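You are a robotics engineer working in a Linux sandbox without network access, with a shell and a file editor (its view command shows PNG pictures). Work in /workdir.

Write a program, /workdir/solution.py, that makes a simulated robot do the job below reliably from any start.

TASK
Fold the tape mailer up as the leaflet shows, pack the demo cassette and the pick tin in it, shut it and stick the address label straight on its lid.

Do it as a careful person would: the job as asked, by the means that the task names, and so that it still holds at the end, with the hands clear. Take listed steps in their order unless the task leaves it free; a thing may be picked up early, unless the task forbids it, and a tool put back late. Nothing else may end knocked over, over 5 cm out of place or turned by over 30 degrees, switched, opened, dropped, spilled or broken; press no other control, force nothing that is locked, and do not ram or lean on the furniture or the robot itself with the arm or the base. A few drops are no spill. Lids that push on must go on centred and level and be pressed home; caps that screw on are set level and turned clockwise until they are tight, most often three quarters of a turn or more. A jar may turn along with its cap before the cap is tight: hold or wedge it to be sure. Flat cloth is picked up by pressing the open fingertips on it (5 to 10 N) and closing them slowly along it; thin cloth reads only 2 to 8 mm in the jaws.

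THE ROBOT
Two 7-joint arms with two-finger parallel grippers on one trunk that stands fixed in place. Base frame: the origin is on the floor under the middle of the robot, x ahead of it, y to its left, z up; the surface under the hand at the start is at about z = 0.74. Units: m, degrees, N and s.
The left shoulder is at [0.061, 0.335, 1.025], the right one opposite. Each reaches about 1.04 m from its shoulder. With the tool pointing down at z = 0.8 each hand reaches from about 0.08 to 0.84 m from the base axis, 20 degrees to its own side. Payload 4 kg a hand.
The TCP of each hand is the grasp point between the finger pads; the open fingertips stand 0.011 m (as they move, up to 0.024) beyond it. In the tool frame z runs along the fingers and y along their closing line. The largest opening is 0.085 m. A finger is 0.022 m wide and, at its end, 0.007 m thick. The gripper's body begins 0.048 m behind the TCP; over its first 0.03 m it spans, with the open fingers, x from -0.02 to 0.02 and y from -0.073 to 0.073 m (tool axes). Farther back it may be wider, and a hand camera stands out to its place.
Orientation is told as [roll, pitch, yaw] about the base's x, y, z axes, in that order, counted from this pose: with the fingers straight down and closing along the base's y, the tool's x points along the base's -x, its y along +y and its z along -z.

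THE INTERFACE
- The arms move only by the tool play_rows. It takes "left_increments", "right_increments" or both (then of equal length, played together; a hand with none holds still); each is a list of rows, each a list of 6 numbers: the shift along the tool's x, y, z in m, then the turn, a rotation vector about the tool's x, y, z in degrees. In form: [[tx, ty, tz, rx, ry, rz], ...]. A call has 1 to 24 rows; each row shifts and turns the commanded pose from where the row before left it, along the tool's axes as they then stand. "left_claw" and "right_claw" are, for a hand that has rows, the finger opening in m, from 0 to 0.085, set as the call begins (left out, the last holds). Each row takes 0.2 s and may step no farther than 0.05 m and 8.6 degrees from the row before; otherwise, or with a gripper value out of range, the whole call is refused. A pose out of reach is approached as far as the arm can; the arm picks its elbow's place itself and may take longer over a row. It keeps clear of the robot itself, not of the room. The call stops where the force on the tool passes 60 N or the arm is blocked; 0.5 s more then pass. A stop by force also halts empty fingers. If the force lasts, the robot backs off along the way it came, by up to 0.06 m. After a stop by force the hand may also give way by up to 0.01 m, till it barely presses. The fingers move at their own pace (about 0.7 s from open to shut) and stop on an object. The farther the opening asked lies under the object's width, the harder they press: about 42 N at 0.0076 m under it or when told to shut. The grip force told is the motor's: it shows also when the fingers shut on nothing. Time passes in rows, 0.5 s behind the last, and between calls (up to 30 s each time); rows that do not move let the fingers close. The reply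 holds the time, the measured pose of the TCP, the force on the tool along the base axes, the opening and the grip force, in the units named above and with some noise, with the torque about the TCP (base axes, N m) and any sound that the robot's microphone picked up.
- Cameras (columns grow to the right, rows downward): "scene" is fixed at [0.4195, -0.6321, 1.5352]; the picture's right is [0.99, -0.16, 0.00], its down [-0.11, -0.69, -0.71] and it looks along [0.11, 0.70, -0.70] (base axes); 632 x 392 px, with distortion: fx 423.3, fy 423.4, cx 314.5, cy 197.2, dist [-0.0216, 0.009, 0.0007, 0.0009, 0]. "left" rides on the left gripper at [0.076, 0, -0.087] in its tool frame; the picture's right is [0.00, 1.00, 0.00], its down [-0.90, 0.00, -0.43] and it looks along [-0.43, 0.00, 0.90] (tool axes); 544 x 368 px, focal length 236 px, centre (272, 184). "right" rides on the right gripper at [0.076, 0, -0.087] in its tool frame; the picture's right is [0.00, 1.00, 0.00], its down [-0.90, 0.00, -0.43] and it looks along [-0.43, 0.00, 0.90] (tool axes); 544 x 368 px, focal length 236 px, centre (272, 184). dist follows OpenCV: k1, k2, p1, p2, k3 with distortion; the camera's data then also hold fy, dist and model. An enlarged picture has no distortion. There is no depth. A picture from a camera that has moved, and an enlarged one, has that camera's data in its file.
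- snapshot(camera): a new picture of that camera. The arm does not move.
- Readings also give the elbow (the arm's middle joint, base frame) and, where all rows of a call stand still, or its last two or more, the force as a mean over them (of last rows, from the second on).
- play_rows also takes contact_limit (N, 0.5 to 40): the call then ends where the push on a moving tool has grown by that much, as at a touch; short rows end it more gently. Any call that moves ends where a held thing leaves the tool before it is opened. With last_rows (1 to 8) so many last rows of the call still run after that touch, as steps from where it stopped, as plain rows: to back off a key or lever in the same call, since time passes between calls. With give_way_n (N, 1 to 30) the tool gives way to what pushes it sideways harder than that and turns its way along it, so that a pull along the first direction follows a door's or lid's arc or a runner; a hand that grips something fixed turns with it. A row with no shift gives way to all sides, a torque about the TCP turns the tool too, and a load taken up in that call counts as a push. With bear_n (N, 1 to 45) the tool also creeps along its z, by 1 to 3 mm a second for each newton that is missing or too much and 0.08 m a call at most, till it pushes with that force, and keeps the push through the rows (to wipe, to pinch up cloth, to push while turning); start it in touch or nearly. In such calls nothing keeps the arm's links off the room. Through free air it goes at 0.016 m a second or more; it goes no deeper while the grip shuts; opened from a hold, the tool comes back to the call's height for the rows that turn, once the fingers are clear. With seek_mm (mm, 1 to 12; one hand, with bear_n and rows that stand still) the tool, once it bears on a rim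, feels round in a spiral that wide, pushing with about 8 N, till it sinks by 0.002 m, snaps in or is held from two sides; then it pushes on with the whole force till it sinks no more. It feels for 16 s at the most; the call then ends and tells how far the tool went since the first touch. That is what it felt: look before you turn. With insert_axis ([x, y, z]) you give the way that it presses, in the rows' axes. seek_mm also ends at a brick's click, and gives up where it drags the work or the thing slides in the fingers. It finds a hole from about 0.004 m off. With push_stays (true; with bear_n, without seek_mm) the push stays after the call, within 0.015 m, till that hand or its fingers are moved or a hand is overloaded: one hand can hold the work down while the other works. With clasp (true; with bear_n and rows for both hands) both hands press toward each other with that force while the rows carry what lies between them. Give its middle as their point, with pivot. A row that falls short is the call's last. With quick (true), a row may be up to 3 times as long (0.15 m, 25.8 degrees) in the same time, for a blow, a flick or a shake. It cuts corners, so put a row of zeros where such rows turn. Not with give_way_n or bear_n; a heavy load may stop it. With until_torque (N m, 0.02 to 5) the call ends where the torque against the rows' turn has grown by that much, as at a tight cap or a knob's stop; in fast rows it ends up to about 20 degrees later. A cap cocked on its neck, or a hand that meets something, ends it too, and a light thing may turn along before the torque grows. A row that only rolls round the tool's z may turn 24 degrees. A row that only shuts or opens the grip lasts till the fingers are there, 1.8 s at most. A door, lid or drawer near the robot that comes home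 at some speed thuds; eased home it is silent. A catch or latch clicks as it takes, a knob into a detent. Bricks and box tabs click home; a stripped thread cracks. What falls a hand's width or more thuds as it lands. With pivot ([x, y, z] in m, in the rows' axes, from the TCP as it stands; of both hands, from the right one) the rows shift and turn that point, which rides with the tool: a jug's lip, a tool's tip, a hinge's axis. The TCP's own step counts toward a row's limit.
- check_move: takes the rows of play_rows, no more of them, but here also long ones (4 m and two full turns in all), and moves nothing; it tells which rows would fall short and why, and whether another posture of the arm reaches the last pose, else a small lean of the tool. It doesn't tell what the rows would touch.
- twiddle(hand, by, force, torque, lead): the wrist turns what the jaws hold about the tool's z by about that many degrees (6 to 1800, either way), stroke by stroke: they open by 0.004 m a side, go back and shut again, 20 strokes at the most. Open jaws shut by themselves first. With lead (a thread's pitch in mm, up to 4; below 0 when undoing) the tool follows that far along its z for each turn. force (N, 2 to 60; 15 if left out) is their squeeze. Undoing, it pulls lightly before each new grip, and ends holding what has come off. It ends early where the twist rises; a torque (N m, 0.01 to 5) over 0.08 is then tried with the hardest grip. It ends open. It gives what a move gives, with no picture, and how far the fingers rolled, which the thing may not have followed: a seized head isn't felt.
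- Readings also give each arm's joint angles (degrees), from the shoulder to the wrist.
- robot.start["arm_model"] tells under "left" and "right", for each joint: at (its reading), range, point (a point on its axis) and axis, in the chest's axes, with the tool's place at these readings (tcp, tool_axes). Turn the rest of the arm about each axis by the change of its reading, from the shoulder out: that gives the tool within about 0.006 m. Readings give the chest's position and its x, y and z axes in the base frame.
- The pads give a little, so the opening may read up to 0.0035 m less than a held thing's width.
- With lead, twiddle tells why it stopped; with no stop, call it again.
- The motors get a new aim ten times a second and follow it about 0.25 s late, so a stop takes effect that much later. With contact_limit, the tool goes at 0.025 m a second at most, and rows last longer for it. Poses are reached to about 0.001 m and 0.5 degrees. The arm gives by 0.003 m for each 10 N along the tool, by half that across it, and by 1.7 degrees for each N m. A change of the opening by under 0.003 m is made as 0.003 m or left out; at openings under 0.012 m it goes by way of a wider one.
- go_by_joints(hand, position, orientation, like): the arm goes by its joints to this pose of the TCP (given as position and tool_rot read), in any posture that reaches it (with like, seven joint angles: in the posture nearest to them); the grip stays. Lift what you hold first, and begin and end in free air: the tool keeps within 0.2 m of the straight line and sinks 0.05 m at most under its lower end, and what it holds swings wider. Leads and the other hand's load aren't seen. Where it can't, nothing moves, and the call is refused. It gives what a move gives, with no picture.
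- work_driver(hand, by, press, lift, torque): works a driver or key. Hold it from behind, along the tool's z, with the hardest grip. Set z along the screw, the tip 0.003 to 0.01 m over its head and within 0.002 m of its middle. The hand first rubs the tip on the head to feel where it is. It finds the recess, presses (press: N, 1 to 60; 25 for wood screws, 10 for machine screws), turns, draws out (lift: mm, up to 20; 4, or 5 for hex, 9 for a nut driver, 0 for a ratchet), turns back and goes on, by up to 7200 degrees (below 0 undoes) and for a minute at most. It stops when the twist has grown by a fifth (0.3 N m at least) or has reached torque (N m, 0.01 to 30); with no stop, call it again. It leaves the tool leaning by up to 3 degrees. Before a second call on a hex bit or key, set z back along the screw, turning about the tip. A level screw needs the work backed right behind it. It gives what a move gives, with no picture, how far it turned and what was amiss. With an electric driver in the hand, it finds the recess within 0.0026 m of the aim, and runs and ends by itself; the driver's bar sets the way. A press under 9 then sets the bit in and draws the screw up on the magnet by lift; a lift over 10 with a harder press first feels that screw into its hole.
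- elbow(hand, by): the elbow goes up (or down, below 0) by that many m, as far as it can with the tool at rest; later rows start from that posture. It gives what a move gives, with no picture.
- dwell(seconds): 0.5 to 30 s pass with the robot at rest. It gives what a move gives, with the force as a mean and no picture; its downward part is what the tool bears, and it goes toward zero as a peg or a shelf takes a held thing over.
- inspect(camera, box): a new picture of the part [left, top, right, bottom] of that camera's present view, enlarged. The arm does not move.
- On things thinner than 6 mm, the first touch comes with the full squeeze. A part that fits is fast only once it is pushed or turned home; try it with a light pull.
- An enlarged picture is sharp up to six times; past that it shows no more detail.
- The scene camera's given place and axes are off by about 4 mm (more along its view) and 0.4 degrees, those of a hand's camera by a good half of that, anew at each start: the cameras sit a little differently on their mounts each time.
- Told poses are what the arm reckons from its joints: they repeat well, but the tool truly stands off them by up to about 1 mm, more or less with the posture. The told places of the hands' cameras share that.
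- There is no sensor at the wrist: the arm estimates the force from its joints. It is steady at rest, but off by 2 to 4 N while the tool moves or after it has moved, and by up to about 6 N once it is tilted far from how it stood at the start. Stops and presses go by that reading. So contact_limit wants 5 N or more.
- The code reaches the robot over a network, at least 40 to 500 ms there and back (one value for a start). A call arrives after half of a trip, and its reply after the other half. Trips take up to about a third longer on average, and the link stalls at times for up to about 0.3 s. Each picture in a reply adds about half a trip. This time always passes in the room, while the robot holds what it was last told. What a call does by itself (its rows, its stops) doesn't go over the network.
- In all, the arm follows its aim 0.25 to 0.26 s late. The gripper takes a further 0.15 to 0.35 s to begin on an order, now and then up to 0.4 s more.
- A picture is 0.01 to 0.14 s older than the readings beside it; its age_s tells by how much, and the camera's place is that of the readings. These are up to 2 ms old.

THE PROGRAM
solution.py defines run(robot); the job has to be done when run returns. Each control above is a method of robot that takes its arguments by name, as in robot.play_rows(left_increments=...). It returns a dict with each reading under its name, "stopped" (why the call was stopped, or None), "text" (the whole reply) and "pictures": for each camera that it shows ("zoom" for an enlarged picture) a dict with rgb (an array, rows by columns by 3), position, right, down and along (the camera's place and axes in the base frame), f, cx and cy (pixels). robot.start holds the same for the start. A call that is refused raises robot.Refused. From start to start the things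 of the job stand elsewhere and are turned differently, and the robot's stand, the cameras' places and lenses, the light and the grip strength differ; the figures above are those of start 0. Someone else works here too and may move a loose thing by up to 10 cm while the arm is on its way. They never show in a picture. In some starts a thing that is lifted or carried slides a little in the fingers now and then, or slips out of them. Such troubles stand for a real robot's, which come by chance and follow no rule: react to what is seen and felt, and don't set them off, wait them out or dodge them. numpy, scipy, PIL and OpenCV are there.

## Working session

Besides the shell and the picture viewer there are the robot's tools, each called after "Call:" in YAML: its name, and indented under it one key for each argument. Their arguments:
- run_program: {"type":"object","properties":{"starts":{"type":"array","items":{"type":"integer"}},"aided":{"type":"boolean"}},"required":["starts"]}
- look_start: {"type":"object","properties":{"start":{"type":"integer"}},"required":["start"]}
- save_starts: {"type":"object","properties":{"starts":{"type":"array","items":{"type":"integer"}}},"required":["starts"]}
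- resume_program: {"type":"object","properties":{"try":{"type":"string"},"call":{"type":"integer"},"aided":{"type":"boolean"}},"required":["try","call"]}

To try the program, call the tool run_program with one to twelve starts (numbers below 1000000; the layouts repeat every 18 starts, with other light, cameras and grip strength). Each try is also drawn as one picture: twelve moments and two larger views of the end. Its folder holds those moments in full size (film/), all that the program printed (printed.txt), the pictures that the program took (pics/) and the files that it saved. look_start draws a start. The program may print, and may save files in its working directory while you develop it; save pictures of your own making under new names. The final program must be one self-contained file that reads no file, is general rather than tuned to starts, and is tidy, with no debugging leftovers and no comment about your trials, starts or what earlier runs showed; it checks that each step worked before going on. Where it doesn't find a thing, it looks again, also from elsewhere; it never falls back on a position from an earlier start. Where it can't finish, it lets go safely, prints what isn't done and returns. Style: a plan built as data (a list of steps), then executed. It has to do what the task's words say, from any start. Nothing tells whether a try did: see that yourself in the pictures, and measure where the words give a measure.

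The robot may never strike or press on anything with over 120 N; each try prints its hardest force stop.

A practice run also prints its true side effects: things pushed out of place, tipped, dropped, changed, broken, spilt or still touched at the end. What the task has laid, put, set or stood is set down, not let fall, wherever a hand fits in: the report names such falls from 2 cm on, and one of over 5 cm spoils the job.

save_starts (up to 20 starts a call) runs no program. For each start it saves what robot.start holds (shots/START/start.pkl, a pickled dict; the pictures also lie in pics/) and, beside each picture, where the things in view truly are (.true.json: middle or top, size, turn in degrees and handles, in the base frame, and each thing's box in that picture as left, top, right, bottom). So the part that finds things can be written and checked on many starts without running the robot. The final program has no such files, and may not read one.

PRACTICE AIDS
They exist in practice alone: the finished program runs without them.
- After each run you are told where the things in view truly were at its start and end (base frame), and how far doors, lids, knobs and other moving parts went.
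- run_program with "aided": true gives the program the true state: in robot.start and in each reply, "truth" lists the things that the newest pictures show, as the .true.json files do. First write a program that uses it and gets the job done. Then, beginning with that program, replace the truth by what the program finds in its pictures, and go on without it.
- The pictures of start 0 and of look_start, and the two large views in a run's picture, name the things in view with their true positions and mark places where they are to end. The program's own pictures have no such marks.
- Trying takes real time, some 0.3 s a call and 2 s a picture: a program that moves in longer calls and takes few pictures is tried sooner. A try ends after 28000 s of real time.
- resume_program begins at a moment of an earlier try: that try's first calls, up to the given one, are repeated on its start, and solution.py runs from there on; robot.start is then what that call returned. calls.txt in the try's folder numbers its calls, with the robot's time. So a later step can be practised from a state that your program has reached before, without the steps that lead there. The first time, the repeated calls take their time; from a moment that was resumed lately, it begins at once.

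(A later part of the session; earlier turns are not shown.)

```bash
cd /workdir/src; cat p6_job.py
```

```text
# ------------------------------------------------------------------------------------------ job

SPOTS = np.arange(50, 131, 8), np.arange(400, 760, 12), np.arange(-240, 300, 12)      # yaws, xs, ys
SLIDE_COST = 0.25


class Job:
    """What is known of the table and the mailer, and the ways to find out more."""

    def __init__(self, robot):
        self.robot, self.arms = robot, Arms(robot)
        self.mounts = {hand: np.zeros(6) for hand in SIDE}
        self.folds = dict.fromkeys(HINGES, 0.0)
        self.tints, self.things, self.ratings, self.views, self.locked_sides = {}, {}, {}, [], set()
        self.mailer = self.room = self.label_grip = None
        self.survey_shifts = itertools.cycle([(0, 0), (40, 70), (0, -40)])

    def view(self, hand):
        pieces = [piece @ pose.axes.T + pose.at for name, pose in zip(SIDE, map(self.arms.measured, SIDE))
                  for piece in hand_pieces(round(self.arms.width(name)))]
        view = View(hand, self.robot.snapshot(camera=hand)['pictures'][hand], self.mounts[hand], pieces)
        return view.balance(self.tints[hand]) if self.tints else view

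    def views_from(self, poses, frame=BASE):
        """Take the hands to these poses in free air, and take a picture with each."""
        self.arms.frame = frame
        self.arms.move({hand: [pose, pose] for hand, pose in poses.items()}, dict.fromkeys(poses, 0), 45)
        self.arms.take_stock(poses)
        self.arms.frame = self.mailer
        return [self.view(hand) for hand in poses]

    def views_of_mailer(self, back):
        yaw = self.mailer.yaw if self.faces_robot() else 90
        return self.views_from({hand: lookout(hand, back) for hand in SIDE}, Frame(*self.mailer.origin, yaw))

    def faces_robot(self):
        return abs(wrap(self.mailer.yaw - 90)) < 45

    def believe(self, values):
        self.mailer, self.folds = unpack(values)
        self.arms.frame = self.mailer

    def spread(self, shift, changed=()):
        return np.array([shift, shift, 0.01, shift / 2] + [10 if hinge in changed else 3 if self.folds[hinge] > 10 else 1.5
                                                           for hinge in HINGES])

    def look(self, hoped=None):
        """Find the mailer and its folds again; hoped tells the folds that may have changed."""
        hoped, self.views, fits = hoped or {}, [], []
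        folding = [(4 + HINGES.index(hinge), np.arange(-10, 121, 8) - angle) for hinge, angle in hoped.items()]
        nudged = [(0, (-6, -4, -2, 2, 4, 6)), (1, (-6, -4, -2, 2, 4, 6)), (3, (-4, -2, 2, 4))]
        bent = [(4 + k, (-12, -8, -4, 4, 8, 12)) for k, hinge in enumerate(HINGES) if self.folds[hinge] > 10]
        moved = [(0, np.arange(-112, 113, 8)), (1, np.arange(-112, 113, 8)), (3, np.arange(-32, 33, 4))]
        for back in (10, 90, -60):
            self.views += self.views_of_mailer(back)
            if hoped and len(self.views) < 4:
                continue
            for options in (folding[:1] + nudged, nudged + bent, 3 * moved + nudged):
                start = cover_card(self.views, pack(self.mailer, {**self.folds, **hoped}), options + folding)
                fits.append(fit_mailer(self.views, start, self.spread(10, hoped)))
                if fits[-1].agreeing > 0.6:
                    return self.believe(fits[-1].values)
        best = max(fits, key=lambda fit: fit.agreeing)
        if best.agreeing < 0.45:
            raise Failed('the mailer was not made out')
        self.believe(best.values)

    def glance(self):
        """See how a holding hand has shifted the mailer, without moving."""
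        before = pack(self.mailer, self.folds)
        values, agreeing = fit_mailer([self.view(hand) for hand in SIDE], before, self.spread(3))
        if agreeing < 0.4 or np.linalg.norm(values[:2] - before[:2]) > 8:
            raise Failed('the mailer is not where it was')
        self.believe(values)

    def locate(self, thing, hand):
        """Look down on a thing where it was last seen, and from higher up if it is not there."""
        (x, y, _), yaw, table = self.things[thing].origin, self.things[thing].yaw, self.mailer.origin[2]
        for height, span in ((195, 125), (300, 250)):
            views = []
            for aside in (-40, 40):
                views += self.views_from({hand: tip_at((x - 50, y + aside, table + height), lean(-20), X)})
            top, contrast = find_thing(views, thing, table, (x, y), span)
            if contrast > thing.contrast:
                self.things[thing] = Frame(*top.origin, yaw + wrap(2 * (top.yaw - yaw)) / 2)
                return self.things[thing]
        raise Failed(f'the {thing.name} was not found')

    def withdraw(self, all_hands=False):
        """Let go, the holding hand last; a hand that the other one blocks tries again after it."""
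        arms = self.arms
        blocked = []
        for hand in sorted(SIDE, key=lambda hand: hand in arms.pressing):
            if hand in arms.pressing or hand in arms.gripping or (all_hands and arms.aim[hand].at[2] < TABLE_HEIGHT + 215):
                try:
                    arms.let_go(hand)
                except Failed:
                    blocked.append(hand)
        for hand in blocked:
            arms.let_go(hand)

    def play(self, motions):
        self.arms.frame = self.mailer
        for motion in motions:
            if motion is GLANCE:
                self.glance()
            else:
                motion(self.arms, self.folds)

    def cost(self, rehearsal):
        (x, y, _), yaw = self.mailer.origin, self.mailer.yaw
        return self.room.costs(rehearsal, [yaw], [x], [y]).item()

    def easiest(self, ways):
        """Of several lists of motions, the one that keeps farthest from every limit where the mailer lies."""
        if len(ways) == 1:
            return ways[0]
        start = {hand: self.mailer.local(pose) for hand, pose in self.arms.aim.items()}
        alone = {motion: self.cost(Rehearsal([motion], self.folds, start)) for motion in filter(callable, set().union(*ways))}
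        costs = np.array([sum(alone.get(motion, 0) for motion in way) for way in ways])
        tried = set()
        while (best := int(np.argmin(costs))) not in tried:
            tried.add(best)
            together = Rehearsal(ways[best], self.folds, start)
            costs[best] += dread(together.apart() - 8, 8) + dread(together.abreast(self.mailer) - 100, 40)
        return ways[best]

    def rehearse(self, steps):
        """Rate every spot on the table for each of these steps."""
        folds = dict(self.folds)
        for step in steps:
            rehearsals = [Rehearsal(way, folds, {hand: lookout(hand) for hand in SIDE}) for way in step.ways]
            costs = np.min([self.room.costs(rehearsal, *SPOTS) for rehearsal in rehearsals], axis=0)
            self.ratings[step] = rehearsals, costs + ((SPOTS[0] - 90) / 120)[:, None, None] ** 2
            folds.update({hinge: hoped for hinge, (hoped, _) in step.result.items()})

    def make_room(self, step):
        """Slide the mailer to the best spot for this step and those that follow, if that is worth it."""
        steps = PLAN[PLAN.index(step):]
        self.rehearse(steps[:1] if self.ratings else steps)
        ahead, here, elsewhere = 0, 0, 0
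        for later in reversed(steps):
            rehearsals, costs = self.ratings[later]
            ahead = costs + np.minimum(ahead, elsewhere)
            here = min(map(self.cost, rehearsals)) + min(here, elsewhere)
            elsewhere = ahead.min() + SLIDE_COST if later.slide else np.inf
        if here > elsewhere or not self.faces_robot():
            yaw, x, y = (grid[k] for grid, k in zip(SPOTS, np.unravel_index(np.argmin(ahead), ahead.shape)))
            self.slide(Frame(x, y, self.room.table, yaw))

    def slide(self, goal):
        """Draw the mailer over the table by a wall, with a new grip where the arm's reach ends."""
        arms = self.arms
        for _ in range(4):
            grips = [side_wall_grip(hand) for hand in SIDE if hand in self.locked_sides] or front_wall_grips(self.folds)
            held = grips[0].way_in[-1]
            cloud = underside(np.vstack([mailer_rims(BASE, self.folds)[0], hand_cloud(0) @ held.axes.T + held.at]), 14)
            path = self.room.route(self.mailer, goal, cloud, held.at)

            def in_reach(grip):
                margins = np.minimum.accumulate([ease(grip.hand, frame.pose(grip.way_in[-1])) for frame in path])
                return np.sum(margins > 0), min(margins[-1], 60) - 200 * grip.way_in[-1].axes[2, 2]

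            grip = max(grips, key=in_reach)
            path, idle = path[:max(in_reach(grip)[0], 2)], OTHER[grip.hand]
            aside = SIDE[idle] * (max(SIDE[idle] * frame.origin[1] for frame in path) + 300)
            arms.frame = BASE
            arms.go(idle, tip_at((430, aside, self.room.table + 240), Z, X), step=45)
            arms.frame = self.mailer
            if self.locked_sides:
                seat_side(arms, self.folds, grip.hand)
            take(arms, grip)
            arms.frame = BASE
            arms.go(grip.hand, *[frame.pose(grip.way_in[-1].shifted(Z * 0.6)) for frame in path[1:]], step=22)
            self.believe(pack(path[-1], self.folds))
            arms.go(grip.hand, *[grip.way_in[-1]] * 3, *grip.way_in[-2::-1], gap=grip.gap, step=40)
            self.look()
            if np.linalg.norm(self.mailer.origin - goal.origin) < 12 and abs(wrap(self.mailer.yaw - goal.yaw)) < 8:
                return
        raise Failed('the mailer could not be slid into place')


# ---------------------------------------------------------------------------------------- steps
# A step has a name, an attempt at it, and a check that looks whether it is done.

class Survey:
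    name = 'find the things on the table'

    def attempt(self, job):
        joints = {hand: job.arms.reading[f'{hand}_joint angles'][6] for hand in SIDE}
        wound = {hand: -SIDE[hand] * np.sign(joint) * (abs(joint) > 90) for hand, joint in joints.items()}
        views, (ahead, apart) = [], next(job.survey_shifts)
        for x, y, azimuth, leaning in ((400, 230, 172, 0), (430, 200, 90, 0), (440, 170, 0, 0), (600, 330, 0, -25)):
            views += job.views_from({hand: tip_at((x + ahead, (y + apart) * s, TABLE_HEIGHT + 320), lean(leaning), level(wound[hand] * azimuth))
                                     for hand, s in SIDE.items()})
        job.tints = {hand: table_tint([view for view in views if view.hand == hand]) for hand in SIDE}
        views = [view.balance(job.tints[view.hand]) for view in views]
        job.mailer = find_flat(views, looks_like_card, [panel.outline for panel in PANELS.values()], [TABLE_HEIGHT],
                               ((330, 820), (-350, 400)), 5, range(0, 360, 4))[0]
        views += job.views_of_mailer(10)
        values, agreeing = fit_mailer(views, pack(job.mailer, job.folds), np.array([20, 20, 3, 10] + [0.3] * len(HINGES)), job.mounts)
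        if agreeing < 0.6:
            raise Failed('the flat mailer was not found')
        job.believe(values)

        def find(thing, near, span):
            top, contrast = find_thing(views, thing, job.mailer.origin[2], near, span)
            job.things[thing] = top
            if contrast < thing.contrast:
                top = job.locate(thing, 'left' if top.origin[1] > 0 else 'right')
                views.extend(job.views_of_mailer(10))
            return top

        tin = find(TIN, (560, 0), (260, 600))
        cassette = find(CASSETTE, tin.origin, 170)
        label = job.things[LABEL] = facing_feeder(views, find(LABEL, (500, -300), 280))
        job.room = Room(views, job.mailer, [(tin, TIN.size), (cassette, (121, 17)), (label, LABEL.size),
                                            (Frame(*label.points(Y * 55), label.yaw), (120, 118))])

    def done(self, job):
        return job.room is not None


def facing_feeder(views, label):
    """The label's frame, turned so that the dark feeder lies toward its y."""
    patch = block((-30, 0, 30), (45, 65, 85), [0])

    def shade(frame):
        return np.median(np.concatenate([sample(view.pale, pixels)[sample(view.seen, pixels) > 0.9] for view in views
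                                         for pixels in [view.project(frame.points(patch))]] + [[1]]))

    return min((Frame(*label.origin, label.yaw + half) for half in (0, 180)), key=shade)


class Fold:
    """ways: lists of motions, of which the easiest is played. result: for each hinge, the angle hoped
    for and the least that will do. slide: whether the mailer can be slid to a better spot first."""

    def __init__(self, name, ways, result, slide=True):
        self.name, self.ways, self.result, self.slide = name, ways, result, slide

    def attempt(self, job):
        if self.slide:
            job.make_room(self)
        job.play(job.easiest(self.ways))

    def done(self, job):
        job.look({hinge: hoped for hinge, (hoped, _) in self.result.items()})
        return all(job.folds[hinge] >= least for hinge, (_, least) in self.result.items())


class RollSide(Fold):
    """A side is fast once its tab has clicked into the base. A click between two calls goes unheard,
    so a side that still stands after it was pressed a second time counts too."""

    def __init__(self, hand, ways):
        self.hand, self.hinges = hand, [f'{hand} {part}' for part in ('outer wall', 'wall top', 'inner wall')]
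        super().__init__(f'roll the {hand} side over its ears', ways, dict(zip(self.hinges, ((90, 82), (89, 0), (91, 0)))))

    def attempt(self, job):
        job.arms.clicked = False
        super().attempt(job)

    def done(self, job):
        outer = self.hinges[0]
        stood = job.folds[outer] > 82
        if not job.arms.clicked:
            job.look(dict(zip(self.hinges, (52, 41, 68))))
        if (job.arms.clicked or job.folds[outer] > 82) and super().done(job) and (job.arms.clicked or stood):
            job.locked_sides.add(self.hand)
        return self.hand in job.locked_sides


def shows(job, looks, size, frame):
    """The share of a level patch that looks so in the newest pictures."""
    patch = frame.points(block(*(np.linspace(-half, half, 9) for half in np.divide(size, 2)), [0]))
    return (sum(sample((looks(view) > 0) * view.seen, view.project(patch)).sum() for view in job.views)
            / max(sum(sample(view.seen, view.project(patch)).sum() for view in job.views), 1))


class Pack:
    """Take a thing from above, carry it low and lay it in the tray."""

    hand, slide, result = 'left', True, {}

    def attempt(self, job):
        arms = job.arms
        job.make_room(self)
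        hindered = None
        for _ in range(5):
            top = job.locate(self.thing, self.hand)
            grasp, width = max(self.grasps(top), key=lambda option: min(ease(self.hand, option[0]), 80)
                               - option[1] / 2 - 60 * (option[1] == hindered))
            arms.frame = BASE
            high, opening = grasp.shifted(Z * (job.room.table + 205 - grasp.at[2])), min(85, width + 33)
            arms.go(self.hand, high, *[grasp.shifted(Z * 45)] * 2, gap=opening, step=40)
            if self.is_at(job.view(self.hand), top):
                arms.go(self.hand, grasp, step=15)
                try:
                    arms.pinch(self.hand, width - 4, width + 3)
                    break
                except Failed:
                    hindered = width
                    arms.jaws(self.hand, opening)
            arms.go(self.hand, grasp.shifted(Z * 45), high)
        else:
            raise Failed(f'the {self.thing.name} could not be gripped')
        arms.go(self.hand, *[grasp.shifted(Z * rise) for rise in (8, 20, 50, 80)])
        arms.expect_width(self.hand, width - 4, width + 3)
        try:
            job.play(job.easiest(self.ways))
        except Failed:
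            if self.hand in arms.gripping and arms.width(self.hand) > 10:
                arms.go(self.hand, arms.here(self.hand).shifted(Z * (high.at[2] - arms.aim[self.hand].at[2])))
                arms.frame = BASE
                arms.go(self.hand, high, grasp.shifted(Z * 20))
                arms.go(self.hand, grasp, step=8)
            raise

    def done(self, job):
        job.look()
        return self.is_inside(job)


class PackCassette(Pack):
    name, thing = 'pack the cassette', CASSETTE
    ways = [[partial(lay_cassette, hand='left', camera=camera)] for camera in (-X, X)]

    def grasps(self, top):
        return [(top.pose(tip_at(-13 * Z, Z, camera, 17)), 17) for camera in (X, -X)]

    def is_at(self, view, top):
        return outlined(view, CASSETTE.size, top) > 0.87

    def is_inside(self, job):
        return shows(job, lambda view: -view.card, (70, 40), Frame(*job.mailer.points((0, 8, 20)), job.mailer.yaw)) > 0.4


class PackTin(Pack):
    name, thing = 'pack the pick tin', TIN
    ways = [[partial(lay_tin, hand='left')]]

    def grasps(self, top):
        return [(top.pose(tip_at(-12 * Z, tilted(level(azimuth), 12), level(azimuth), width)), width)
                for azimuth, width in ((0, 40), (90, 58), (180, 40), (270, 58))]

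    def is_at(self, view, top):
        now, contrast = fit_top([view], looks_orange, TIN.size, top, 0.3)
        return contrast > 0.3 and np.linalg.norm(now.origin - top.origin) < 7

    def is_inside(self, job):
        return shows(job, looks_orange, (40, 40), Frame(*job.mailer.points((0, 2, 38)), job.mailer.yaw)) > 0.3


class StickLabel:
    name, hand, slide, result = 'stick the label on', 'right', False, {}
    ways = [[partial(lay_label, hand='right', grip=label_grip(-8)), partial(press_label, hand='left')]]

    def attempt(self, job):
        if not (job.label_grip and self.measure(job)):
            feeder = job.arms.frame = job.locate(LABEL, self.hand)
            job.label_grip = max(map(label_grip, (-8, -20, -32)), key=lambda grip: min(ease(self.hand, feeder.pose(grip)), 130))
            peel_label(job.arms, self.hand, job.label_grip)
            if not self.measure(job):
                raise Failed('the label is not in the fingers')
        job.play([partial(lay_label, hand=self.hand, grip=job.label_grip), partial(press_label, hand=OTHER[self.hand])])

    def measure(self, job):
        """Hold the label over the lid and see from straight above how it lies in the fingers."""
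        held = LABEL_PLACE.pose(job.label_grip).shifted(Z * 75)
        job.arms.frame = job.mailer
        job.arms.go(self.hand, held, gap=0)
        view, = job.views_from({OTHER[self.hand]: tip_at((30, 66, 210), Z, FRONT)}, job.mailer)
        job.arms.go(OTHER[self.hand], lookout(OTHER[self.hand]))
        label = plain_top(view, LABEL.size, self.place(job, 72))
        if label:
            job.label_grip = Frame(*label.origin[:2], self.place(job, 75).origin[2], label.yaw).local(job.mailer.pose(held))
        return label

    def place(self, job, rise=0):
        return Frame(*job.mailer.points(LABEL_PLACE.origin + Z * rise), job.mailer.yaw + LABEL_PLACE.yaw)

    def done(self, job):
        job.look()
        label, contrast = fit_top(job.views, lambda view: -view.card, LABEL.size, self.place(job), 1)
        return contrast > 0.4 and abs(wrap(label.yaw - self.place(job).yaw)) < 5


# ----------------------------------------------------------------------------------------- plan

def front_wall_ways(motion, behind, force):
    """The blank lies at any angle, so either hand may work on any part of the wall, and the other may lean any way behind it."""
    ways = []
    for hand in SIDE:
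        holds = {x: [partial(hold_down, hand=OTHER[hand], spot=(x, behind), up=tilted(level(azimuth), 40),
                             camera=level(azimuth + turned), force=force)
                     for azimuth in range(15, 166, 25) for turned in (90, 0, -90)] for x in (-45, 0, 45)}
        for x, camera in itertools.product((-62, -24, 24, 62), (X, -X)):
            work = [partial(hover, hand=hand, flap=front_flap(x, camera)), GLANCE, partial(motion, hand=hand, flap=front_flap(x, camera))]
            ways += [[hold] + work for spot in holds if abs(spot - x) < 30 for hold in holds[spot]]
    return ways


def lifting_the_back(hand):
    s = SIDE[hand]
    return [partial(hold_down, hand=OTHER[hand], spot=(-24 * s, 168), up=lean(-40 * s, -12), force=28),
            partial(hover, hand=hand, flap=tuck_flap(hand)), GLANCE, partial(lift_back_wall, hand=hand)]


def creasing_the_back(hand):
    return [partial(hold_side, hand=OTHER[hand]), partial(crease_back_wall, hand=hand)]


def side_steps(hand, hold):
    ears = [hold, GLANCE] + [partial(fold_ear, hand=hand, wall=wall) for wall in ('front', 'back')]
    roll = [hold, GLANCE] + [partial(motion, hand=hand) for motion in (square_walls, roll_side, click_side)]
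    return [Fold(f'turn the {hand} ears in', [ears], {f'{hand} {wall} ear': (81, 60) for wall in ('front', 'back')}),
            RollSide(hand, [roll])]


def wing_step(hand):
    motions = [partial(hold_side_wall, hand=OTHER[hand]), GLANCE, partial(fold_wing, hand=hand)]
    return Fold(f'turn the {hand} wing in', [motions], {f'{hand} wing': (86, 67)})


HOLD_CORNER = [partial(hold_corner, hand='left'), GLANCE]

PLAN = [
    Survey(),
    Fold('lift the front wall', front_wall_ways(pry_front_wall, 0, 30), {'front': (42, 28)}, slide=False),
    Fold('stand the front wall up', front_wall_ways(crease_front_wall, 34, 20), {'front': (86, 82)}, slide=False),
    Fold('lift the back wall', list(map(lifting_the_back, SIDE)), {'back': (38, 18), 'tuck': (55, -20), 'lid': (3, -20)}),
    Fold('stand the back wall up', list(map(creasing_the_back, SIDE)), {'back': (86, 80), 'tuck': (25, -20), 'lid': (0, -20)}),
    *side_steps('left', partial(hold_down, hand='right', spot=(-20, -8), up=lean(-38, -10))),
    *side_steps('right', partial(hold_side_wall, hand='left', forward=24)),
    PackCassette(),
    PackTin(),
    wing_step('left'),
    wing_step('right'),
    Fold('bend the tuck flap', [[partial(seat_side, hand='left'), *HOLD_CORNER, partial(fold_tuck, hand='right')]], {'tuck': (66, 55)}),
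    Fold('shut the lid', [HOLD_CORNER + [partial(motion, hand='right') for motion in (close_lid, press_lid, seat_side)]],
         {'lid': (90, 80), 'tuck': (88, 0)}),
    StickLabel(),
]
ATTEMPTS = 3


def carry_out(job, step):
    for _ in range(ATTEMPTS):
        try:
            for hand in SIDE:
                job.arms.turn_shoulder_forward(hand)
            step.attempt(job)
            job.withdraw()
        except Failed as trouble:
            print(f'{step.name}: {trouble}')
            job.withdraw(all_hands=True)
        if step.done(job):
            return
    raise Failed(f'it did not work in {ATTEMPTS} attempts')


def run(robot):
    job = Job(robot)
    for k, step in enumerate(PLAN):
        try:
            carry_out(job, step)
        except (Failed, robot.Refused) as trouble:
            with contextlib.suppress(Failed, robot.Refused):
                job.withdraw(all_hands=True)
            print(f'Gave up ({trouble}). Not done:', '; '.join(left.name for left in PLAN[k:]))
            return
    sprung = [hinge for hinge in ('lid', 'left outer wall', 'right outer wall') if job.folds[hinge] < 78]
    print(f'Not done, for it sprang open again: {", ".join(sprung)}' if sprung else 'The mailer is folded, packed, shut and labelled.')
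```

```bash
cd /workdir/src; cat p1_base.py; cat dbg.py; cat sim.py | head -80
```

```text
"""Fold the tape mailer, pack it, shut it and stick the label on.

Lengths are in mm and angles in degrees. The mailer's frame lies on the table under the middle of
its base, with y toward the lid. Every motion is written in that frame (or in the frame of the thing
that is picked up), rehearsed to find a spot on the table where it is in reach and clear of
everything, played, and then checked with the hands' cameras. The plan is the list PLAN at the end.
"""
import contextlib
import itertools
import re
from collections import namedtuple
from functools import lru_cache, partial

import cv2
import numpy as np
from scipy import ndimage, optimize, sparse, spatial
from scipy.spatial.transform import Rotation

X, Y, Z = np.eye(3)
SIDE = {'left': 1, 'right': -1}
OTHER = {'left': 'right', 'right': 'left'}
SHOULDER = {hand: np.array([61.0, 335.0 * s, 1025.0]) for hand, s in SIDE.items()}
WRIST = 309.0                    # from the TCP back to the middle of the wrist
REACH = (265.0, 730.0)           # from the shoulder to the middle of the wrist
TWIST = 150.0                    # of the camera, from the line shoulder to hand
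TABLE_HEIGHT = 740.0             # nominal; measured at the start


class Failed(Exception):
    """A step did not do what it should."""


# ------------------------------------------------------------------------------------- geometry

def cos(angle):
    return np.cos(np.radians(angle))


def sin(angle):
    return np.sin(np.radians(angle))


def wrap(angle):
    return (angle + 180) % 360 - 180


def unit(vector):
    return np.asarray(vector, float) / np.linalg.norm(vector)


def turn(axis, angle):
    return Rotation.from_rotvec(unit(axis) * np.radians(angle)).as_matrix()


def heading(vector):
    return np.degrees(np.arctan2(vector[..., 1], vector[..., 0]))


def level(angle):
    return np.array([cos(angle), sin(angle), 0.0])


def lean(x=0, y=0):
    """The way up an arm that leans by these angles toward x and toward y."""
    return unit([np.tan(np.radians(x)), np.tan(np.radians(y)), 1])


def tilted(toward, angle):
    return unit(toward) * sin(angle) + Z * cos(angle)


def rectangle(length, width):
    return np.array([(1, 1), (-1, 1), (-1, -1), (1, -1)]) * (length / 2, width / 2)


def along_outline(corners, spacing):
    """Points along a closed polygon, and the direction of the side that each lies on."""
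    points, directions = [], []
    for a, b in zip(corners, np.roll(corners, -1, axis=0)):
        n = max(1, int(np.linalg.norm(b - a) / spacing))
        points += [a + (b - a) * (k + 0.5) / n for k in range(n)]
        directions += [unit(b - a)] * n
    return np.array(points), np.array(directions)


class Pose(namedtuple('Pose', 'at axes')):
    """The TCP's place and the tool's axes (columns)."""

    def shifted(self, by):
        return Pose(self.at + by, self.axes)

    def backed(self, distance, rise=0):
        return self.shifted(Z * rise - self.axes[:, 2] * distance)


class Frame:
    """A level frame in the base frame."""

    def __init__(self, x, y, z, yaw):
        self.origin, self.yaw = np.array([x, y, z], float), float(yaw)
        self.axes = np.column_stack([level(yaw), level(yaw + 90), Z])

    def points(self, local):
        return np.asarray(local) @ self.axes.T + self.origin

    def pose(self, local):
        return Pose(self.points(local.at), self.axes @ local.axes)

    def local(self, pose):
        return Pose((pose.at - self.origin) @ self.axes, self.axes.T @ pose.axes)


BASE = Frame(0, 0, 0, 0)


# ----------------------------------------------------------------------------------------- hand

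TIP_CORNERS = np.array([(8, 6.5, 0), (11, 6.5, -4), (11, 13, -6.5)])


def tip_length(gap):
    """How far the fingertips stand beyond the TCP at this opening."""
    return np.interp(gap, [0, 20, 40, 60, 75, 85], [24, 23.5, 21.8, 18.5, 14.5, 11])


def tip_at(point, up, camera, gap=0, finger=None):
    """The pose that has the middle of the fingertips (or the pad on the side `finger`) at point."""
    z = -unit(up)
    x = unit(camera - z * np.dot(camera, z))
    y = np.cross(z, x)
    at = np.asarray(point, float) - z * tip_length(gap)
    if finger is not None:
        at -= y * np.sign(y @ finger) * gap / 2
    return Pose(at, np.column_stack([x, y, z]))


def tip_on(point, normal, up, camera):
    """The pose that sets the shut fingertips on a surface."""
    x, y, _ = tip_at(point, up, camera).axes.T
    return tip_at(point + normal * (11 * abs(normal @ x) + 6.5 * abs(normal @ y)), up, camera)


def tip_against(point, normal, up, camera, gap=0, finger=None):
    """The pose that puts the shut fingertips, or one finger, against card whose middle is at point."""
    axes = tip_at(point, up, camera).axes
    x, y, z = -normal @ axes
    across = abs(y) if finger is None else max(np.sign(axes[:, 1] @ finger) * y, 0)
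    return tip_at(point + normal * (max(TIP_CORNERS @ [abs(x), across, z]) + CARD / 2), up, camera, gap, finger)


def block(xs, ys, zs):
    return np.array(list(itertools.product(xs, ys, zs)), float)


@lru_cache(None)
def hand_pieces(gap):
    """The hand and wrist as convex pieces, in the tool's axes."""
    tip, pad, knuckle = tip_length(gap), gap / 2, (61 + gap / 7, -64 + gap / 8.5)
    pieces = [block((-20, 20), (-41, 41), (-103, -48)), block((62, 97), (-21, 21), (-116, -84)),
              block((-52, -30), (-20, 20), (-121, -84)), block((30, 77), (-46, 46), (-166, -140)),
              np.array([level(a) * r + Z * z for a in range(0, 360, 45) for r, z in ((38, -95), (46, -140), (46, -340))])]
    for s in (1, -1):
        pieces.append(np.vstack([block((-11, 11), (s * pad, s * (pad + 6.5)), [tip]),
                                 block((-11, 11), (s * pad, s * (pad + 13)), (tip - 7, tip - 40))]))
        pieces.append(np.vstack([block((-13, 13), (s * pad, s * (pad + 13)), [tip - 40]),
                                 block((-20, 20), (s * 10, s * knuckle[0]), (knuckle[1], knuckle[1] - 10))]))
    return pieces


def thinned(points, cell):
    """The first point in each cell."""
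    return points[np.unique(np.round(points / cell) @ (1, 1e3, 1e6), return_index=True)[1]]


@lru_cache(None)
def hand_cloud(gap):
    lines = [np.linspace(a, b, int(np.linalg.norm(b - a) / 6) + 2)
             for piece in hand_pieces(gap) for a, b in itertools.combinations(piece, 2)]
    return thinned(np.vstack(hand_pieces(gap) + lines), 16)


@lru_cache(None)
def hand_tree(gap):
    return spatial.cKDTree(hand_cloud(gap))


def reach_margin(hand, wrists, cameras):
    """How far (mm) the arm is from its limits, for wrist middles and camera directions in the base frame."""
    arm = wrists - SHOULDER[hand]
    length = np.linalg.norm(arm, axis=-1)
    twist = np.abs(wrap(heading(cameras) - heading(arm)))
    return np.minimum(np.minimum(length - REACH[0], REACH[1] - length), 3 * (TWIST - twist))


def ease(hand, pose):
    """The same for a pose in the base frame, with room to lift."""
    return reach_margin(hand, pose.backed(WRIST, 20).at, pose.axes[:, 0])


# --------------------------------------------------------------------------------------- mailer

CARD = 2.5
Panel = namedtuple('Panel', 'parent hinge outward outline')


def mirrored(half):
    return np.array(half + [(-x, y) for x, y in reversed(half)], float)


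def mailer_panels():
    """The blank as it lies flat; a parent comes before the panels that hang on it."""
    panels = {
        'base': Panel(None, None, None, rectangle(167, 98)),
        'front': Panel('base', -49, -Y, mirrored([(80.5, -104.3), (80.5, -49)])),
        'back': Panel('base', 49, Y, mirrored([(80.5, 49), (80.5, 104)])),
        'lid': Panel('back', 104, Y, mirrored([(72.2, 104), (72.2, 198.6)])),
        'tuck': Panel('lid', 198.6, Y, mirrored([(67.5, 198.6), (67.5, 228), (66, 236), (62, 242), (56, 246), (48, 247.6)]))}
    ear = np.array([(80, 52), (121, 52), (125, 56.5), (125, 86), (100, 101), (80, 102)])
    one_side = {
        'front ear': ('front', 80, ear * (1, -1)),
        'back ear': ('back', 80, ear),
        'outer wall': ('base', 83.5, [(83.5, 49), (89, 50.5), (138.6, 50.5), (138.6, -50.5), (89, -50.5), (83.5, -49)]),
        'wall top': ('outer wall', 138.6, [(138.6, 46.5), (145.2, 46.5), (145.2, -46.5), (138.6, -46.5)]),
        'inner wall': ('wall top', 145.2, [(145.2, 46.5), (198, 43.5), (198, -43.5), (145.2, -46.5)]),
        'wing': ('lid', 72.2, [(72.2, 106.5), (86, 111), (92, 115), (118, 147), (118, 176), (72.2, 192)])}
    for hand, s in SIDE.items():
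        for name, (parent, hinge, outline) in one_side.items():
            parent = f'{hand} {parent}' if parent in one_side else parent
            panels[f'{hand} {name}'] = Panel(parent, s * hinge, s * X, np.array(outline) * (s, 1))
    return panels


PANELS = mailer_panels()      # 'left' and 'right' are the robot's, with the lid toward it
HINGES = list(PANELS)[1:]
RIMS = [along_outline(panel.outline, 5) for panel in PANELS.values()]
RIM_PANEL = np.concatenate([[k] * len(points) for k, (points, _) in enumerate(RIMS)])
RIM_POINTS, RIM_WAYS = (np.pad(np.vstack(part), ((0, 0), (0, 1))) for part in zip(*RIMS))


def panel_poses(frame, folds):
    """For each panel, the axes and origin that take its flat outline to where it is at these folds."""
    poses = {'base': (frame.axes, frame.points(Z * CARD / 2))}
    for name in HINGES:
        parent, hinge, out, _ = PANELS[name]
        c, s = cos(folds[name]), sin(folds[name])
        fold = np.eye(3) + np.outer(out * (c - 1) + Z * s, out) + np.outer(Z * (c - 1) - out * s, Z)
        pivot = np.abs(out) * hinge
        axes, origin = poses[parent]
        poses[name] = (axes @ fold, origin + axes @ (pivot - fold @ pivot))
    return [np.array(part) for part in zip(*poses.values())]


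def mailer_rims(frame, folds):
    """Points along the middle of every panel's edge, the edge's direction there and the panel's normal."""
    axes, origins = (part[RIM_PANEL] for part in panel_poses(frame, folds))
    return np.einsum('nij,nj->ni', axes, RIM_POINTS) + origins, np.einsum('nij,nj->ni', axes, RIM_WAYS), axes[:, :, 2]


def mailer_pieces(frame, folds):
    """The corners of each panel, with its thickness."""
    return [np.vstack([panel.outline @ axes[:, :2].T + origin + axes[:, 2] * s * CARD / 2 for s in (1, -1)])
            for panel, axes, origin in zip(PANELS.values(), *panel_poses(frame, folds))]



# ---- practice-only logging
import pickle, time, traceback, sys
np.set_printoptions(precision=1,suppress=True,linewidth=200)
_log=open('log.txt','w'); _T0=time.time(); _S={'calls':0,'truth':{},'fresh':{},'pics':[],'n':0}
_print=print; _jl=open('joints.txt','w')
def log(*a): _log.write(' '.join(str(x) for x in a)+'\n'); _log.flush()
def print(*a): _print(*a); log('PRINT',*a)
def _short(h): return h.replace('left ','L').replace('right ','R').replace(' wall','').replace('wall ','').replace(' ear','E')
def _true_folds():
    out={}
    for n,t in _S['fresh'].items():
        if 'now' in t:
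            n=n[12:]; n=n.replace('right ','@').replace('left ','right ').replace('@','left ').replace('lid wing','wing')
            out[{'front wall':'front','back wall':'back','tuck flap':'tuck'}.get(n,n)]=t['now']
    return out
class _Robot:
    def __init__(s,r): s.r=r; s.Refused=r.Refused; s.start=r.start
    def __getattr__(s,name):
        f=getattr(s.r,name)
        def call(**k):
            rep=f(**k); _S['calls']+=1
            if rep.get('pictures'):
                for t in rep.get('truth') or []: _S['truth'][t['name']]=t; _S['fresh'][t['name']]=t
            if 'left_elbow' in rep and name=='play_rows':
                c=[]
                for h in SIDE:
                    ax=Rotation.from_euler('xyz',rep[h+'_tool_rot'],degrees=True).as_matrix()*(-1,1,-1); t=np.array(rep[h+'_position'])*1000; w=t-ax[:,2]*WRIST
                    c.append(np.vstack([np.linspace(np.array(rep[h+'_elbow'])*1000,w,30),np.linspace(w,t-ax[:,2]*140,15)]))
                d=spatial.distance.cdist(*c)
                if d.min()<150:
                    fr=sys._getframe()
                    while fr.f_code.co_name in('call','follow','move','go','jaws','pinch','press','relax','hold','_hd'): fr=fr.f_back
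                    log('   ARMS %.0f'%d.min(),*np.unravel_index(d.argmin(),d.shape),fr.f_code.co_name)
            if name=='elbow': log('   ELBOW',k,np.array(_S['last'][k['hand']+'_elbow'])*1000,np.array(rep[k['hand']+'_elbow'])*1000,(np.array(rep[k['hand']+'_position'])-_S['last'][k['hand']+'_position'])*1000,rep['stopped'])
            if 'left_elbow' in rep: _S['last']=rep
            if 'left_elbow' in rep and name!='snapshot':
                fr=sys._getframe()
                while fr.f_code.co_name in('call','follow','move','go','jaws','pinch','press','relax','hold','_hd'): fr=fr.f_back
                _jl.write('%d %s %s %s\n'%(_S['calls'],name,fr.f_code.co_name,' '.join('%.0f'%v for h in SIDE for v in [*rep[h+'_joint angles'],*np.array(rep[h+'_elbow'])*1000,*np.array(rep[h+'_position'])*1000]))); _jl.flush()
            for l in rep['text'].split('\n'):
                if l.startswith(('stopped','heard')) or 'out of reach' in l: log('   TEXT',_S['calls'],l[:170])
            return rep
        return call
_View_init=View.__init__
def _vi(s,hand,picture,mount,hidden_by): _View_init(s,hand,picture,mount,hidden_by); s.raw=(hand,picture,mount.copy(),hidden_by)
View.__init__=_vi
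_fit=fit_mailer
def fit_mailer(views,values,spread,mounts=None):
    r=_fit(views,values,spread,mounts); _S['fit']=(views,values,spread,r); return r
def _report(job,tag,before,arg):
    views,start,spread,(v,q)=_S['fit']; v=pack(job.mailer,job.folds); fr,folds=unpack(v); m=_S['fresh'].get('tape mailer'); tf=_true_folds(); _S['n']+=1
    err='' if m is None else 'err %s %.1f'%((fr.origin[:2]-np.array(m['centre'][:2])*1000)@fr.axes[:2,:2],wrap(fr.yaw-m['yaw']))
    log('  %s#%d c%d q%.2f'%(tag,_S['n'],_S['calls'],q),'(%.0f %.0f %.0f)'%(*fr.origin[:2],wrap(fr.yaw)),err,' '.join('%s=%.0f/%s'%(_short(h),folds[h],'%.0f'%tf[h] if h in tf else '?') for h in HINGES if (arg and h in arg) or (h in tf and abs(tf[h]-folds[h])>2.5) or (tag=='look' and h in('front','back') and folds[h]>5)))
    pickle.dump(dict(tag=tag,raw=[w.raw for w in views],tints=job.tints,before=before,hoped=arg,start=start,spread=spread,values=v,truth=dict(_S['fresh']),tf=tf),open('look%03d.pkl'%_S['n'],'wb')); _S['fresh']={}
def _wrap_look(name):
    f=getattr(Job,name)
    def g(job,*a):
        before=pack(job.mailer,job.folds); _S['fresh']={}
        try: return f(job,*a)
        finally:
            if 'fit' in _S: _report(job,name,before,a[0] if a else None)
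    setattr(Job,name,g)
_wrap_look('look'); _wrap_look('glance')
_slide=Job.slide
def _sl(job,goal): log('  slide to',goal.origin,goal.yaw); return _slide(job,goal)
Job.slide=_sl
_play=Job.play
def _pl(job,motions):
    log('  play c%d cost %.2f'%(_S['calls'],job.cost(Rehearsal(motions,job.folds,{h:job.mailer.local(p) for h,p in job.arms.aim.items()})))); return _play(job,motions)
Job.play=_pl
_hold=Hands.hold
def _hd(s,h,pose,depth):
    f0=s.force(h); _hold(s,h,pose,depth)
    if isinstance(s,Arms): log('   hold',h[0],'F',(s.force(h)-f0)@s.frame.axes,'aim off',(s.aim[h].at-s.frame.pose(pose).at)@s.frame.axes)
Hands.hold=_hd
_give=Arms.give
def _gv(s,h): g=_give(s,h); log('   give',h[0],g); return g
Arms.give=_gv
_ew=Arms.expect_width
def _ew2(s,h,a,b): log('   width',h,'%.1f'%s.width(h)); return _ew(s,h,a,b)
Arms.expect_width=_ew2
_find=find_thing
def find_thing(views,thing,table,near,span):
    top,c=_find(views,thing,table,near,span); t=_S['truth'].get({'cassette':'demo cassette'}.get(thing.name,thing.name)); _S['n']+=1
    log('  find#%d'%_S['n'],thing.name,'%.2f'%c,top.origin,'%.0f'%top.yaw,'' if t is None else 'err %s %.1f'%((top.origin-np.r_[t['centre'][:2],t['foot_top_z'][1]]*1000)@top.axes,wrap(2*(top.yaw-t['yaw']))/2))
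    if len(views)<5: pickle.dump(dict(raw=[w.raw for w in views],thing=thing.name,table=table,near=near,span=span,truth=t,tints=_S['job'].tints),open('find%03d.pkl'%_S['n'],'wb'))
    return top,c
_ft=fit_top
def fit_top(views,looks,size,frame,slack=3.0):
    top,c=_ft(views,looks,size,frame,slack)
    if sys._getframe(1).f_code.co_name!='find_thing' and 'job' in _S:
        _S['n']+=1; log('  top#%d'%_S['n'],'%.2f'%c,(top.origin-frame.origin)@frame.axes,'%.1f'%(top.yaw-frame.yaw))
        pickle.dump(dict(raw=[w.raw for w in views],size=size,frame=(*frame.origin,frame.yaw),tints=_S['job'].tints),open('top%03d.pkl'%_S['n'],'wb'))
    return top,c
_shows=shows
def shows(*a): r=_shows(*a); log('  shows %.2f'%r); return r
_carry=carry_out
def carry_out(job,step):
    k=_PLAN.index(step); _S['job']=job
    if k==0 and RESUME is None: _S['fit']=None; del _S['fit']
    if k>UPTO: raise Failed('practice stop')
    if RESUME is not None and not _S.get('resumed'):
        _S['resumed']=1; st=pickle.load(open('/workdir/runs/%s/state%02d.pkl'%RESUME,'rb')); _S['calls']=st['calls']; _S['n']=st['n']
        for h in SIDE: job.mounts[h][:]=st['mounts'][h]
        job.tints=st['tints']; job.believe(st['values']); job.things={t:Frame(*v) for t,v in zip((TIN,CASSETTE,LABEL),st['things'])}
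        job.room=Room.__new__(Room); job.room.__dict__.update(pickle.load(open(_S.setdefault('room',st['room'] if st['room'][0]=='/' else '/workdir/runs/%s/room.pkl'%RESUME[0]),'rb')))
        job.arms.aim={h:Pose(*p) for h,p in st['aim'].items()}; job.locked_sides={h for h in SIDE if job.folds[h+' outer wall']>75}
    if job.room is not None:
        import os
        if 'room' not in _S: _S['room']='room.pkl'; pickle.dump({**job.room.__dict__,'distance':job.room.distance.astype(np.float16)},open('room.pkl','wb'))
        pickle.dump(dict(calls=_S['calls'],n=_S['n'],mounts=job.mounts,tints=job.tints,values=pack(job.mailer,job.folds),things=[(*job.things[t].origin,job.things[t].yaw) for t in(TIN,CASSETTE,LABEL)],room=_S['room'],aim={h:tuple(p) for h,p in job.arms.aim.items()}),open('state%02d.pkl'%k,'wb'))
    log('STEP',k,step.name,'call',_S['calls'],'t=%.0f/%.0f'%(job.arms.reading['time_s'],time.time()-_T0))
    _carry(job,step)
    if k==0: _report(job,'survey',None,None); log('  edge',job.room.edge,'table %.1f'%job.room.table)
_run=run; _PLAN=list(PLAN)
def run(robot):
    global PLAN,RESUME,UPTO
    r=_Robot(robot)
    if RESUME is not None:
        if 'left_position' not in r.start: r.start=robot.dwell(seconds=.5)
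        if isinstance(RESUME,list): RESUME=min(RESUME,key=lambda c:sum(np.linalg.norm(p[0]-np.array(r.start[h+'_position'])*1000) for h,p in pickle.load(open('/workdir/runs/%s/state%02d.pkl'%c,'rb'))['aim'].items()))
        if UPTO is None: UPTO=RESUME[1]
        PLAN=_PLAN[RESUME[1]:]
    try: _run(r)
    except Exception: log(traceback.format_exc()); raise
    log('END call',_S['calls'],'real %.0f'%(time.time()-_T0))
# offline dry run of the plan: ideal outcomes, true kinematics, fine collision model
import sys,pickle,inspect,time,glob
exec(open('/workdir/src/all.py').read())
sys.path.insert(0,'/workdir/dev'); import col
np.set_printoptions(precision=0,suppress=True,linewidth=200)
class Kin:
    def __init__(s,m,chest=(0,0,1.0247)):
        s.at=np.array(m['at']); s.rng=np.array(m['range']); s.pt=np.array(m['point'])+chest; s.ax=np.array([unit(a) for a in m['axis']])
        s.tcp=np.array(m['tcp'])+chest; s.R=Rotation.from_matrix(np.array(m['tool_axes']).T).as_matrix()
    def fk(s,q):
        Rs=Rotation.from_rotvec(s.ax*np.radians(q-s.at)[:,None]).as_matrix()
        R=np.eye(3); t=np.zeros(3); P=[];A=[]
        for i in range(7):
            P.append(R@s.pt[i]+t); A.append(R@s.ax[i]); t=t+R@(s.pt[i]-Rs[i]@s.pt[i]); R=R@Rs[i]
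        return R@s.tcp+t,R@s.R,np.array(P),np.array(A)
    def ik(s,p,R,q0,centre=0.15,it=14):
        q=np.array(q0,float); mid=s.rng.mean(1); half=(s.rng[:,1]-s.rng[:,0])/2
        for i in range(it):
            pc,Rc,P,A=s.fk(q); e=np.r_[p-pc,.3*Rotation.from_matrix(R@Rc.T).as_rotvec()]
            if np.abs(e).max()<3e-4 and i>3: break
            J=np.vstack([np.cross(A,pc-P).T,.3*A.T]); Ji=J.T@np.linalg.inv(J@J.T+1e-4*np.eye(6)); dq=Ji@e
            if i<it-5: dq+=(np.eye(7)-Ji@J)@(-centre*((q-mid)/half)**5)
            dq*=min(1,.3/max(np.abs(dq).max(),1e-9)); q=np.clip(q+np.degrees(dq),s.rng[:,0],s.rng[:,1])
        return q,np.abs(e).max()
def fine(g): return [thinned(c,5) for c in col.hand(g)]
fine=lru_cache(None)(fine)
def card_cloud(frame,folds):
    out={}
    for (n,p),ax,o in zip(PANELS.items(),*panel_poses(frame,folds)):
        if n not in _PC: _PC[n]=col._poly(p.outline,3.5)[:,:2]
        out[n]=_PC[n]@ax[:,:2].T+o
    return out
_PC={}
def sh(h): return h.replace('left ','L').replace('right ','R').replace(' wall','').replace('wall ','').replace(' ear','E')
class Fake:
    class Refused(Exception): pass
    def __init__(s,start,verbose):
        s.start=dict(start); s.r=dict(start); s.kin={h:Kin(start['arm_model'][h]) for h in SIDE}; s.q={h:np.array(start[h+'_joint angles']) for h in SIDE}
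        s.pose={}; s.gap=dict.fromkeys(SIDE,85); s.v=verbose; s.job=None; s.n=0; s.t=0; s.worst={}
        for h in SIDE:
            s.pose[h]=Pose(np.array(start[h+'_position'])*1000,Rotation.from_euler('xyz',start[h+'_tool_rot'],degrees=True).as_matrix()*(-1,1,-1))
    def reply(s):
        r={'stopped':None,'text':'click','time_s':s.t}
        for h in SIDE:
            r[h+'_position']=s.pose[h].at/1000; r[h+'_tool_rot']=Rotation.from_matrix(s.pose[h].axes*(-1,1,-1)).as_euler('xyz',degrees=True)
            r[h+'_finger_gap']=s.gap[h]/1000; r[h+'_force']=[0,0,0]; r[h+'_joint angles']=s.q[h]
        return r
    def dwell(s,seconds): s.t+=seconds; return s.reply()
    def bad(s,k,v,where):
        if k not in s.worst or v<s.worst[k][0]: s.worst[k]=(v,where)
    def play_rows(s,**k):
        s.n+=1; job=s.job; hs=[h for h in SIDE if h+'_increments' in k]; N=len(k[hs[0]+'_increments']); s.t+=.2*N+.7
        fr=[f for f in inspect.stack(0) if f.function not in('play_rows','follow','move','go','jaws','pinch','press','relax')][0]; where='%s:%d'%(fr.function,fr.lineno)
        for h in hs:
            if h+'_claw' in k: s.gap[h]=k[h+'_claw']*1000
        near={}
        if job.mailer is not None:
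            cl=card_cloud(job.mailer,job.folds); names=np.concatenate([[n]*len(c) for n,c in cl.items()]); tree=spatial.cKDTree(np.vstack(list(cl.values())))
        for i in range(N):
            for h in hs:
                r=np.array(k[h+'_increments'][i]); assert np.linalg.norm(r[:3])<=.05 and np.linalg.norm(r[3:])<=8.6
                p=s.pose[h]; s.pose[h]=p=Pose(p.at+p.axes@r[:3]*1000,p.axes@Rotation.from_rotvec(r[3:],degrees=True).as_matrix())
                s.q[h],e=s.kin[h].ik(p.at/1000,p.axes,s.q[h])
                if e>.002: s.q[h],e=s.kin[h].ik(p.at/1000,p.axes,s.q[h],it=60)
                s.bad('ik',-e*1000,where+' '+h[0]+str(s.q[h]))
                L=np.linalg.norm(p.backed(WRIST).at-SHOULDER[h]); s.bad('far',730.5-L,where); s.bad('near',L-260,where)
                F,P=(c@p.axes.T+p.at for c in fine(round(s.gap[h]))); C=np.vstack([F,P])
                if job.room is not None:
                    ii=[np.clip(np.round((v-g[0])/6),0,len(g)-1).astype(int) for v,g in zip((C-Z*job.room.table).T,(Room.XS,Room.YS,Room.ZS))]
                    if fr.function not in('attempt','let_go') : s.bad('room',float(job.room.distance[ii[0],ii[1],ii[2]].min()),where)
                if s.v and job.mailer is not None and fr.function not in ('slide',):
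                    for tag,c in(('f',F),('H',P)):
                        d,j=tree.query(c,distance_upper_bound=12); m=np.isfinite(d)
                        for dd,jj in zip(d[m],j[m]): kk=tag+':'+sh(names[jj]); near[kk]=min(near.get(kk,99),dd-1.2)
            a,b=(np.vstack(fine(round(s.gap[h])))@s.pose[h].axes.T+s.pose[h].at for h in SIDE)
            if i%2==0 or i==N-1: s.bad('hands',min(60,spatial.cKDTree(a).query(b[::2],distance_upper_bound=60)[0].min()),where)
        if s.v and near and (s.v>1 or fr.function in('views_from','let_go','take','hover','hold_down','hold_corner','attempt','square_walls')): print('     ',where,hs,' '.join('%s=%.0f'%kv for kv in near.items()))
        return s.reply()
def dry(run,k0=1,verbose=0,k1=99):
    global find_thing,fit_top,shows,plain_top,outlined
```

```bash
cd /workdir; ls; ls tries 2>/dev/null | tail -30; D=$(ls -d */108_start222 2>/dev/null || find . -maxdepth 3 -name '108_start222'); echo $D; ls $D; sed -n 50,90p $D/calls.txt | cut -c1-160; cat $D/joints.txt | sed -n 45,90p | cut -c1-220
```

```text
dev
geo.py
pics
runs
shots
solution.py
src
start0
runs/108_start222
calls.txt
film
film.png
joints.txt
log.txt
look004.pkl
look005.pkl
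look006.pkl
look007.pkl
look008.pkl
look009.pkl
pics
printed.txt
room.pkl
solution.py
state01.pkl
state02.pkl
state03.pkl
50 83.2 s play_rows
51 84.6 s play_rows
52 87.9 s play_rows
53 88.0 s snapshot
54 88.2 s snapshot
55 89.5 s play_rows
56 89.7 s snapshot
57 89.9 s snapshot
58 97.8 s play_rows
59 102.7 s play_rows
60 104.1 s play_rows
61 109.6 s play_rows
62 113.4 s play_rows
63 116.6 s play_rows
64 120.0 s play_rows
65 120.2 s snapshot
66 120.4 s snapshot
67 123.1 s play_rows
68 124.5 s play_rows
69 125.4 s play_rows
70 128.3 s play_rows
71 129.8 s play_rows
72 131.0 s play_rows
73 132.0 s play_rows
74 133.3 s play_rows
75 134.5 s play_rows
76 135.5 s play_rows
77 136.4 s play_rows
78 137.8 s play_rows
69 play_rows hold_down 5 56 41 45 121 -98 -158 411 308 1255 702 282 963 9 63 -23 79 -34 40 11 430 -277 1217 545 78 764
70 play_rows hover 46 69 103 94 93 -106 -175 342 55 1173 591 211 932 9 63 -23 79 -34 40 11 431 -277 1217 545 78 764
71 play_rows let_go 46 68 102 94 93 -106 -175 344 57 1174 591 211 932 9 63 -23 79 -34 40 11 431 -277 1217 545 78 764
72 play_rows let_go 43 68 112 90 94 -117 -175 356 74 1179 579 228 994 9 63 -23 79 -34 40 11 431 -277 1217 545 78 764
73 play_rows let_go 43 68 112 90 94 -117 -175 356 74 1179 580 228 994 11 63 -21 76 -33 43 7 428 -264 1218 546 78 764
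74 play_rows let_go 43 68 112 90 94 -117 -175 356 74 1179 580 228 993 8 56 -19 77 -31 51 4 403 -288 1265 554 40 832
75 play_rows let_go 43 68 112 90 94 -117 -175 356 74 1179 580 228 993 8 56 -19 77 -31 51 4 404 -288 1264 554 40 832
76 play_rows let_go 42 61 112 87 99 -118 -176 344 91 1224 569 243 1040 8 56 -19 77 -31 51 4 404 -288 1264 554 41 832
77 play_rows let_go 42 60 112 86 100 -118 -175 341 93 1229 568 246 1048 8 56 -19 77 -31 51 4 404 -288 1264 554 40 832
78 play_rows let_go 42 60 112 86 100 -118 -175 341 93 1229 568 245 1048 4 49 -19 74 -30 61 1 376 -311 1303 564 3 908
```

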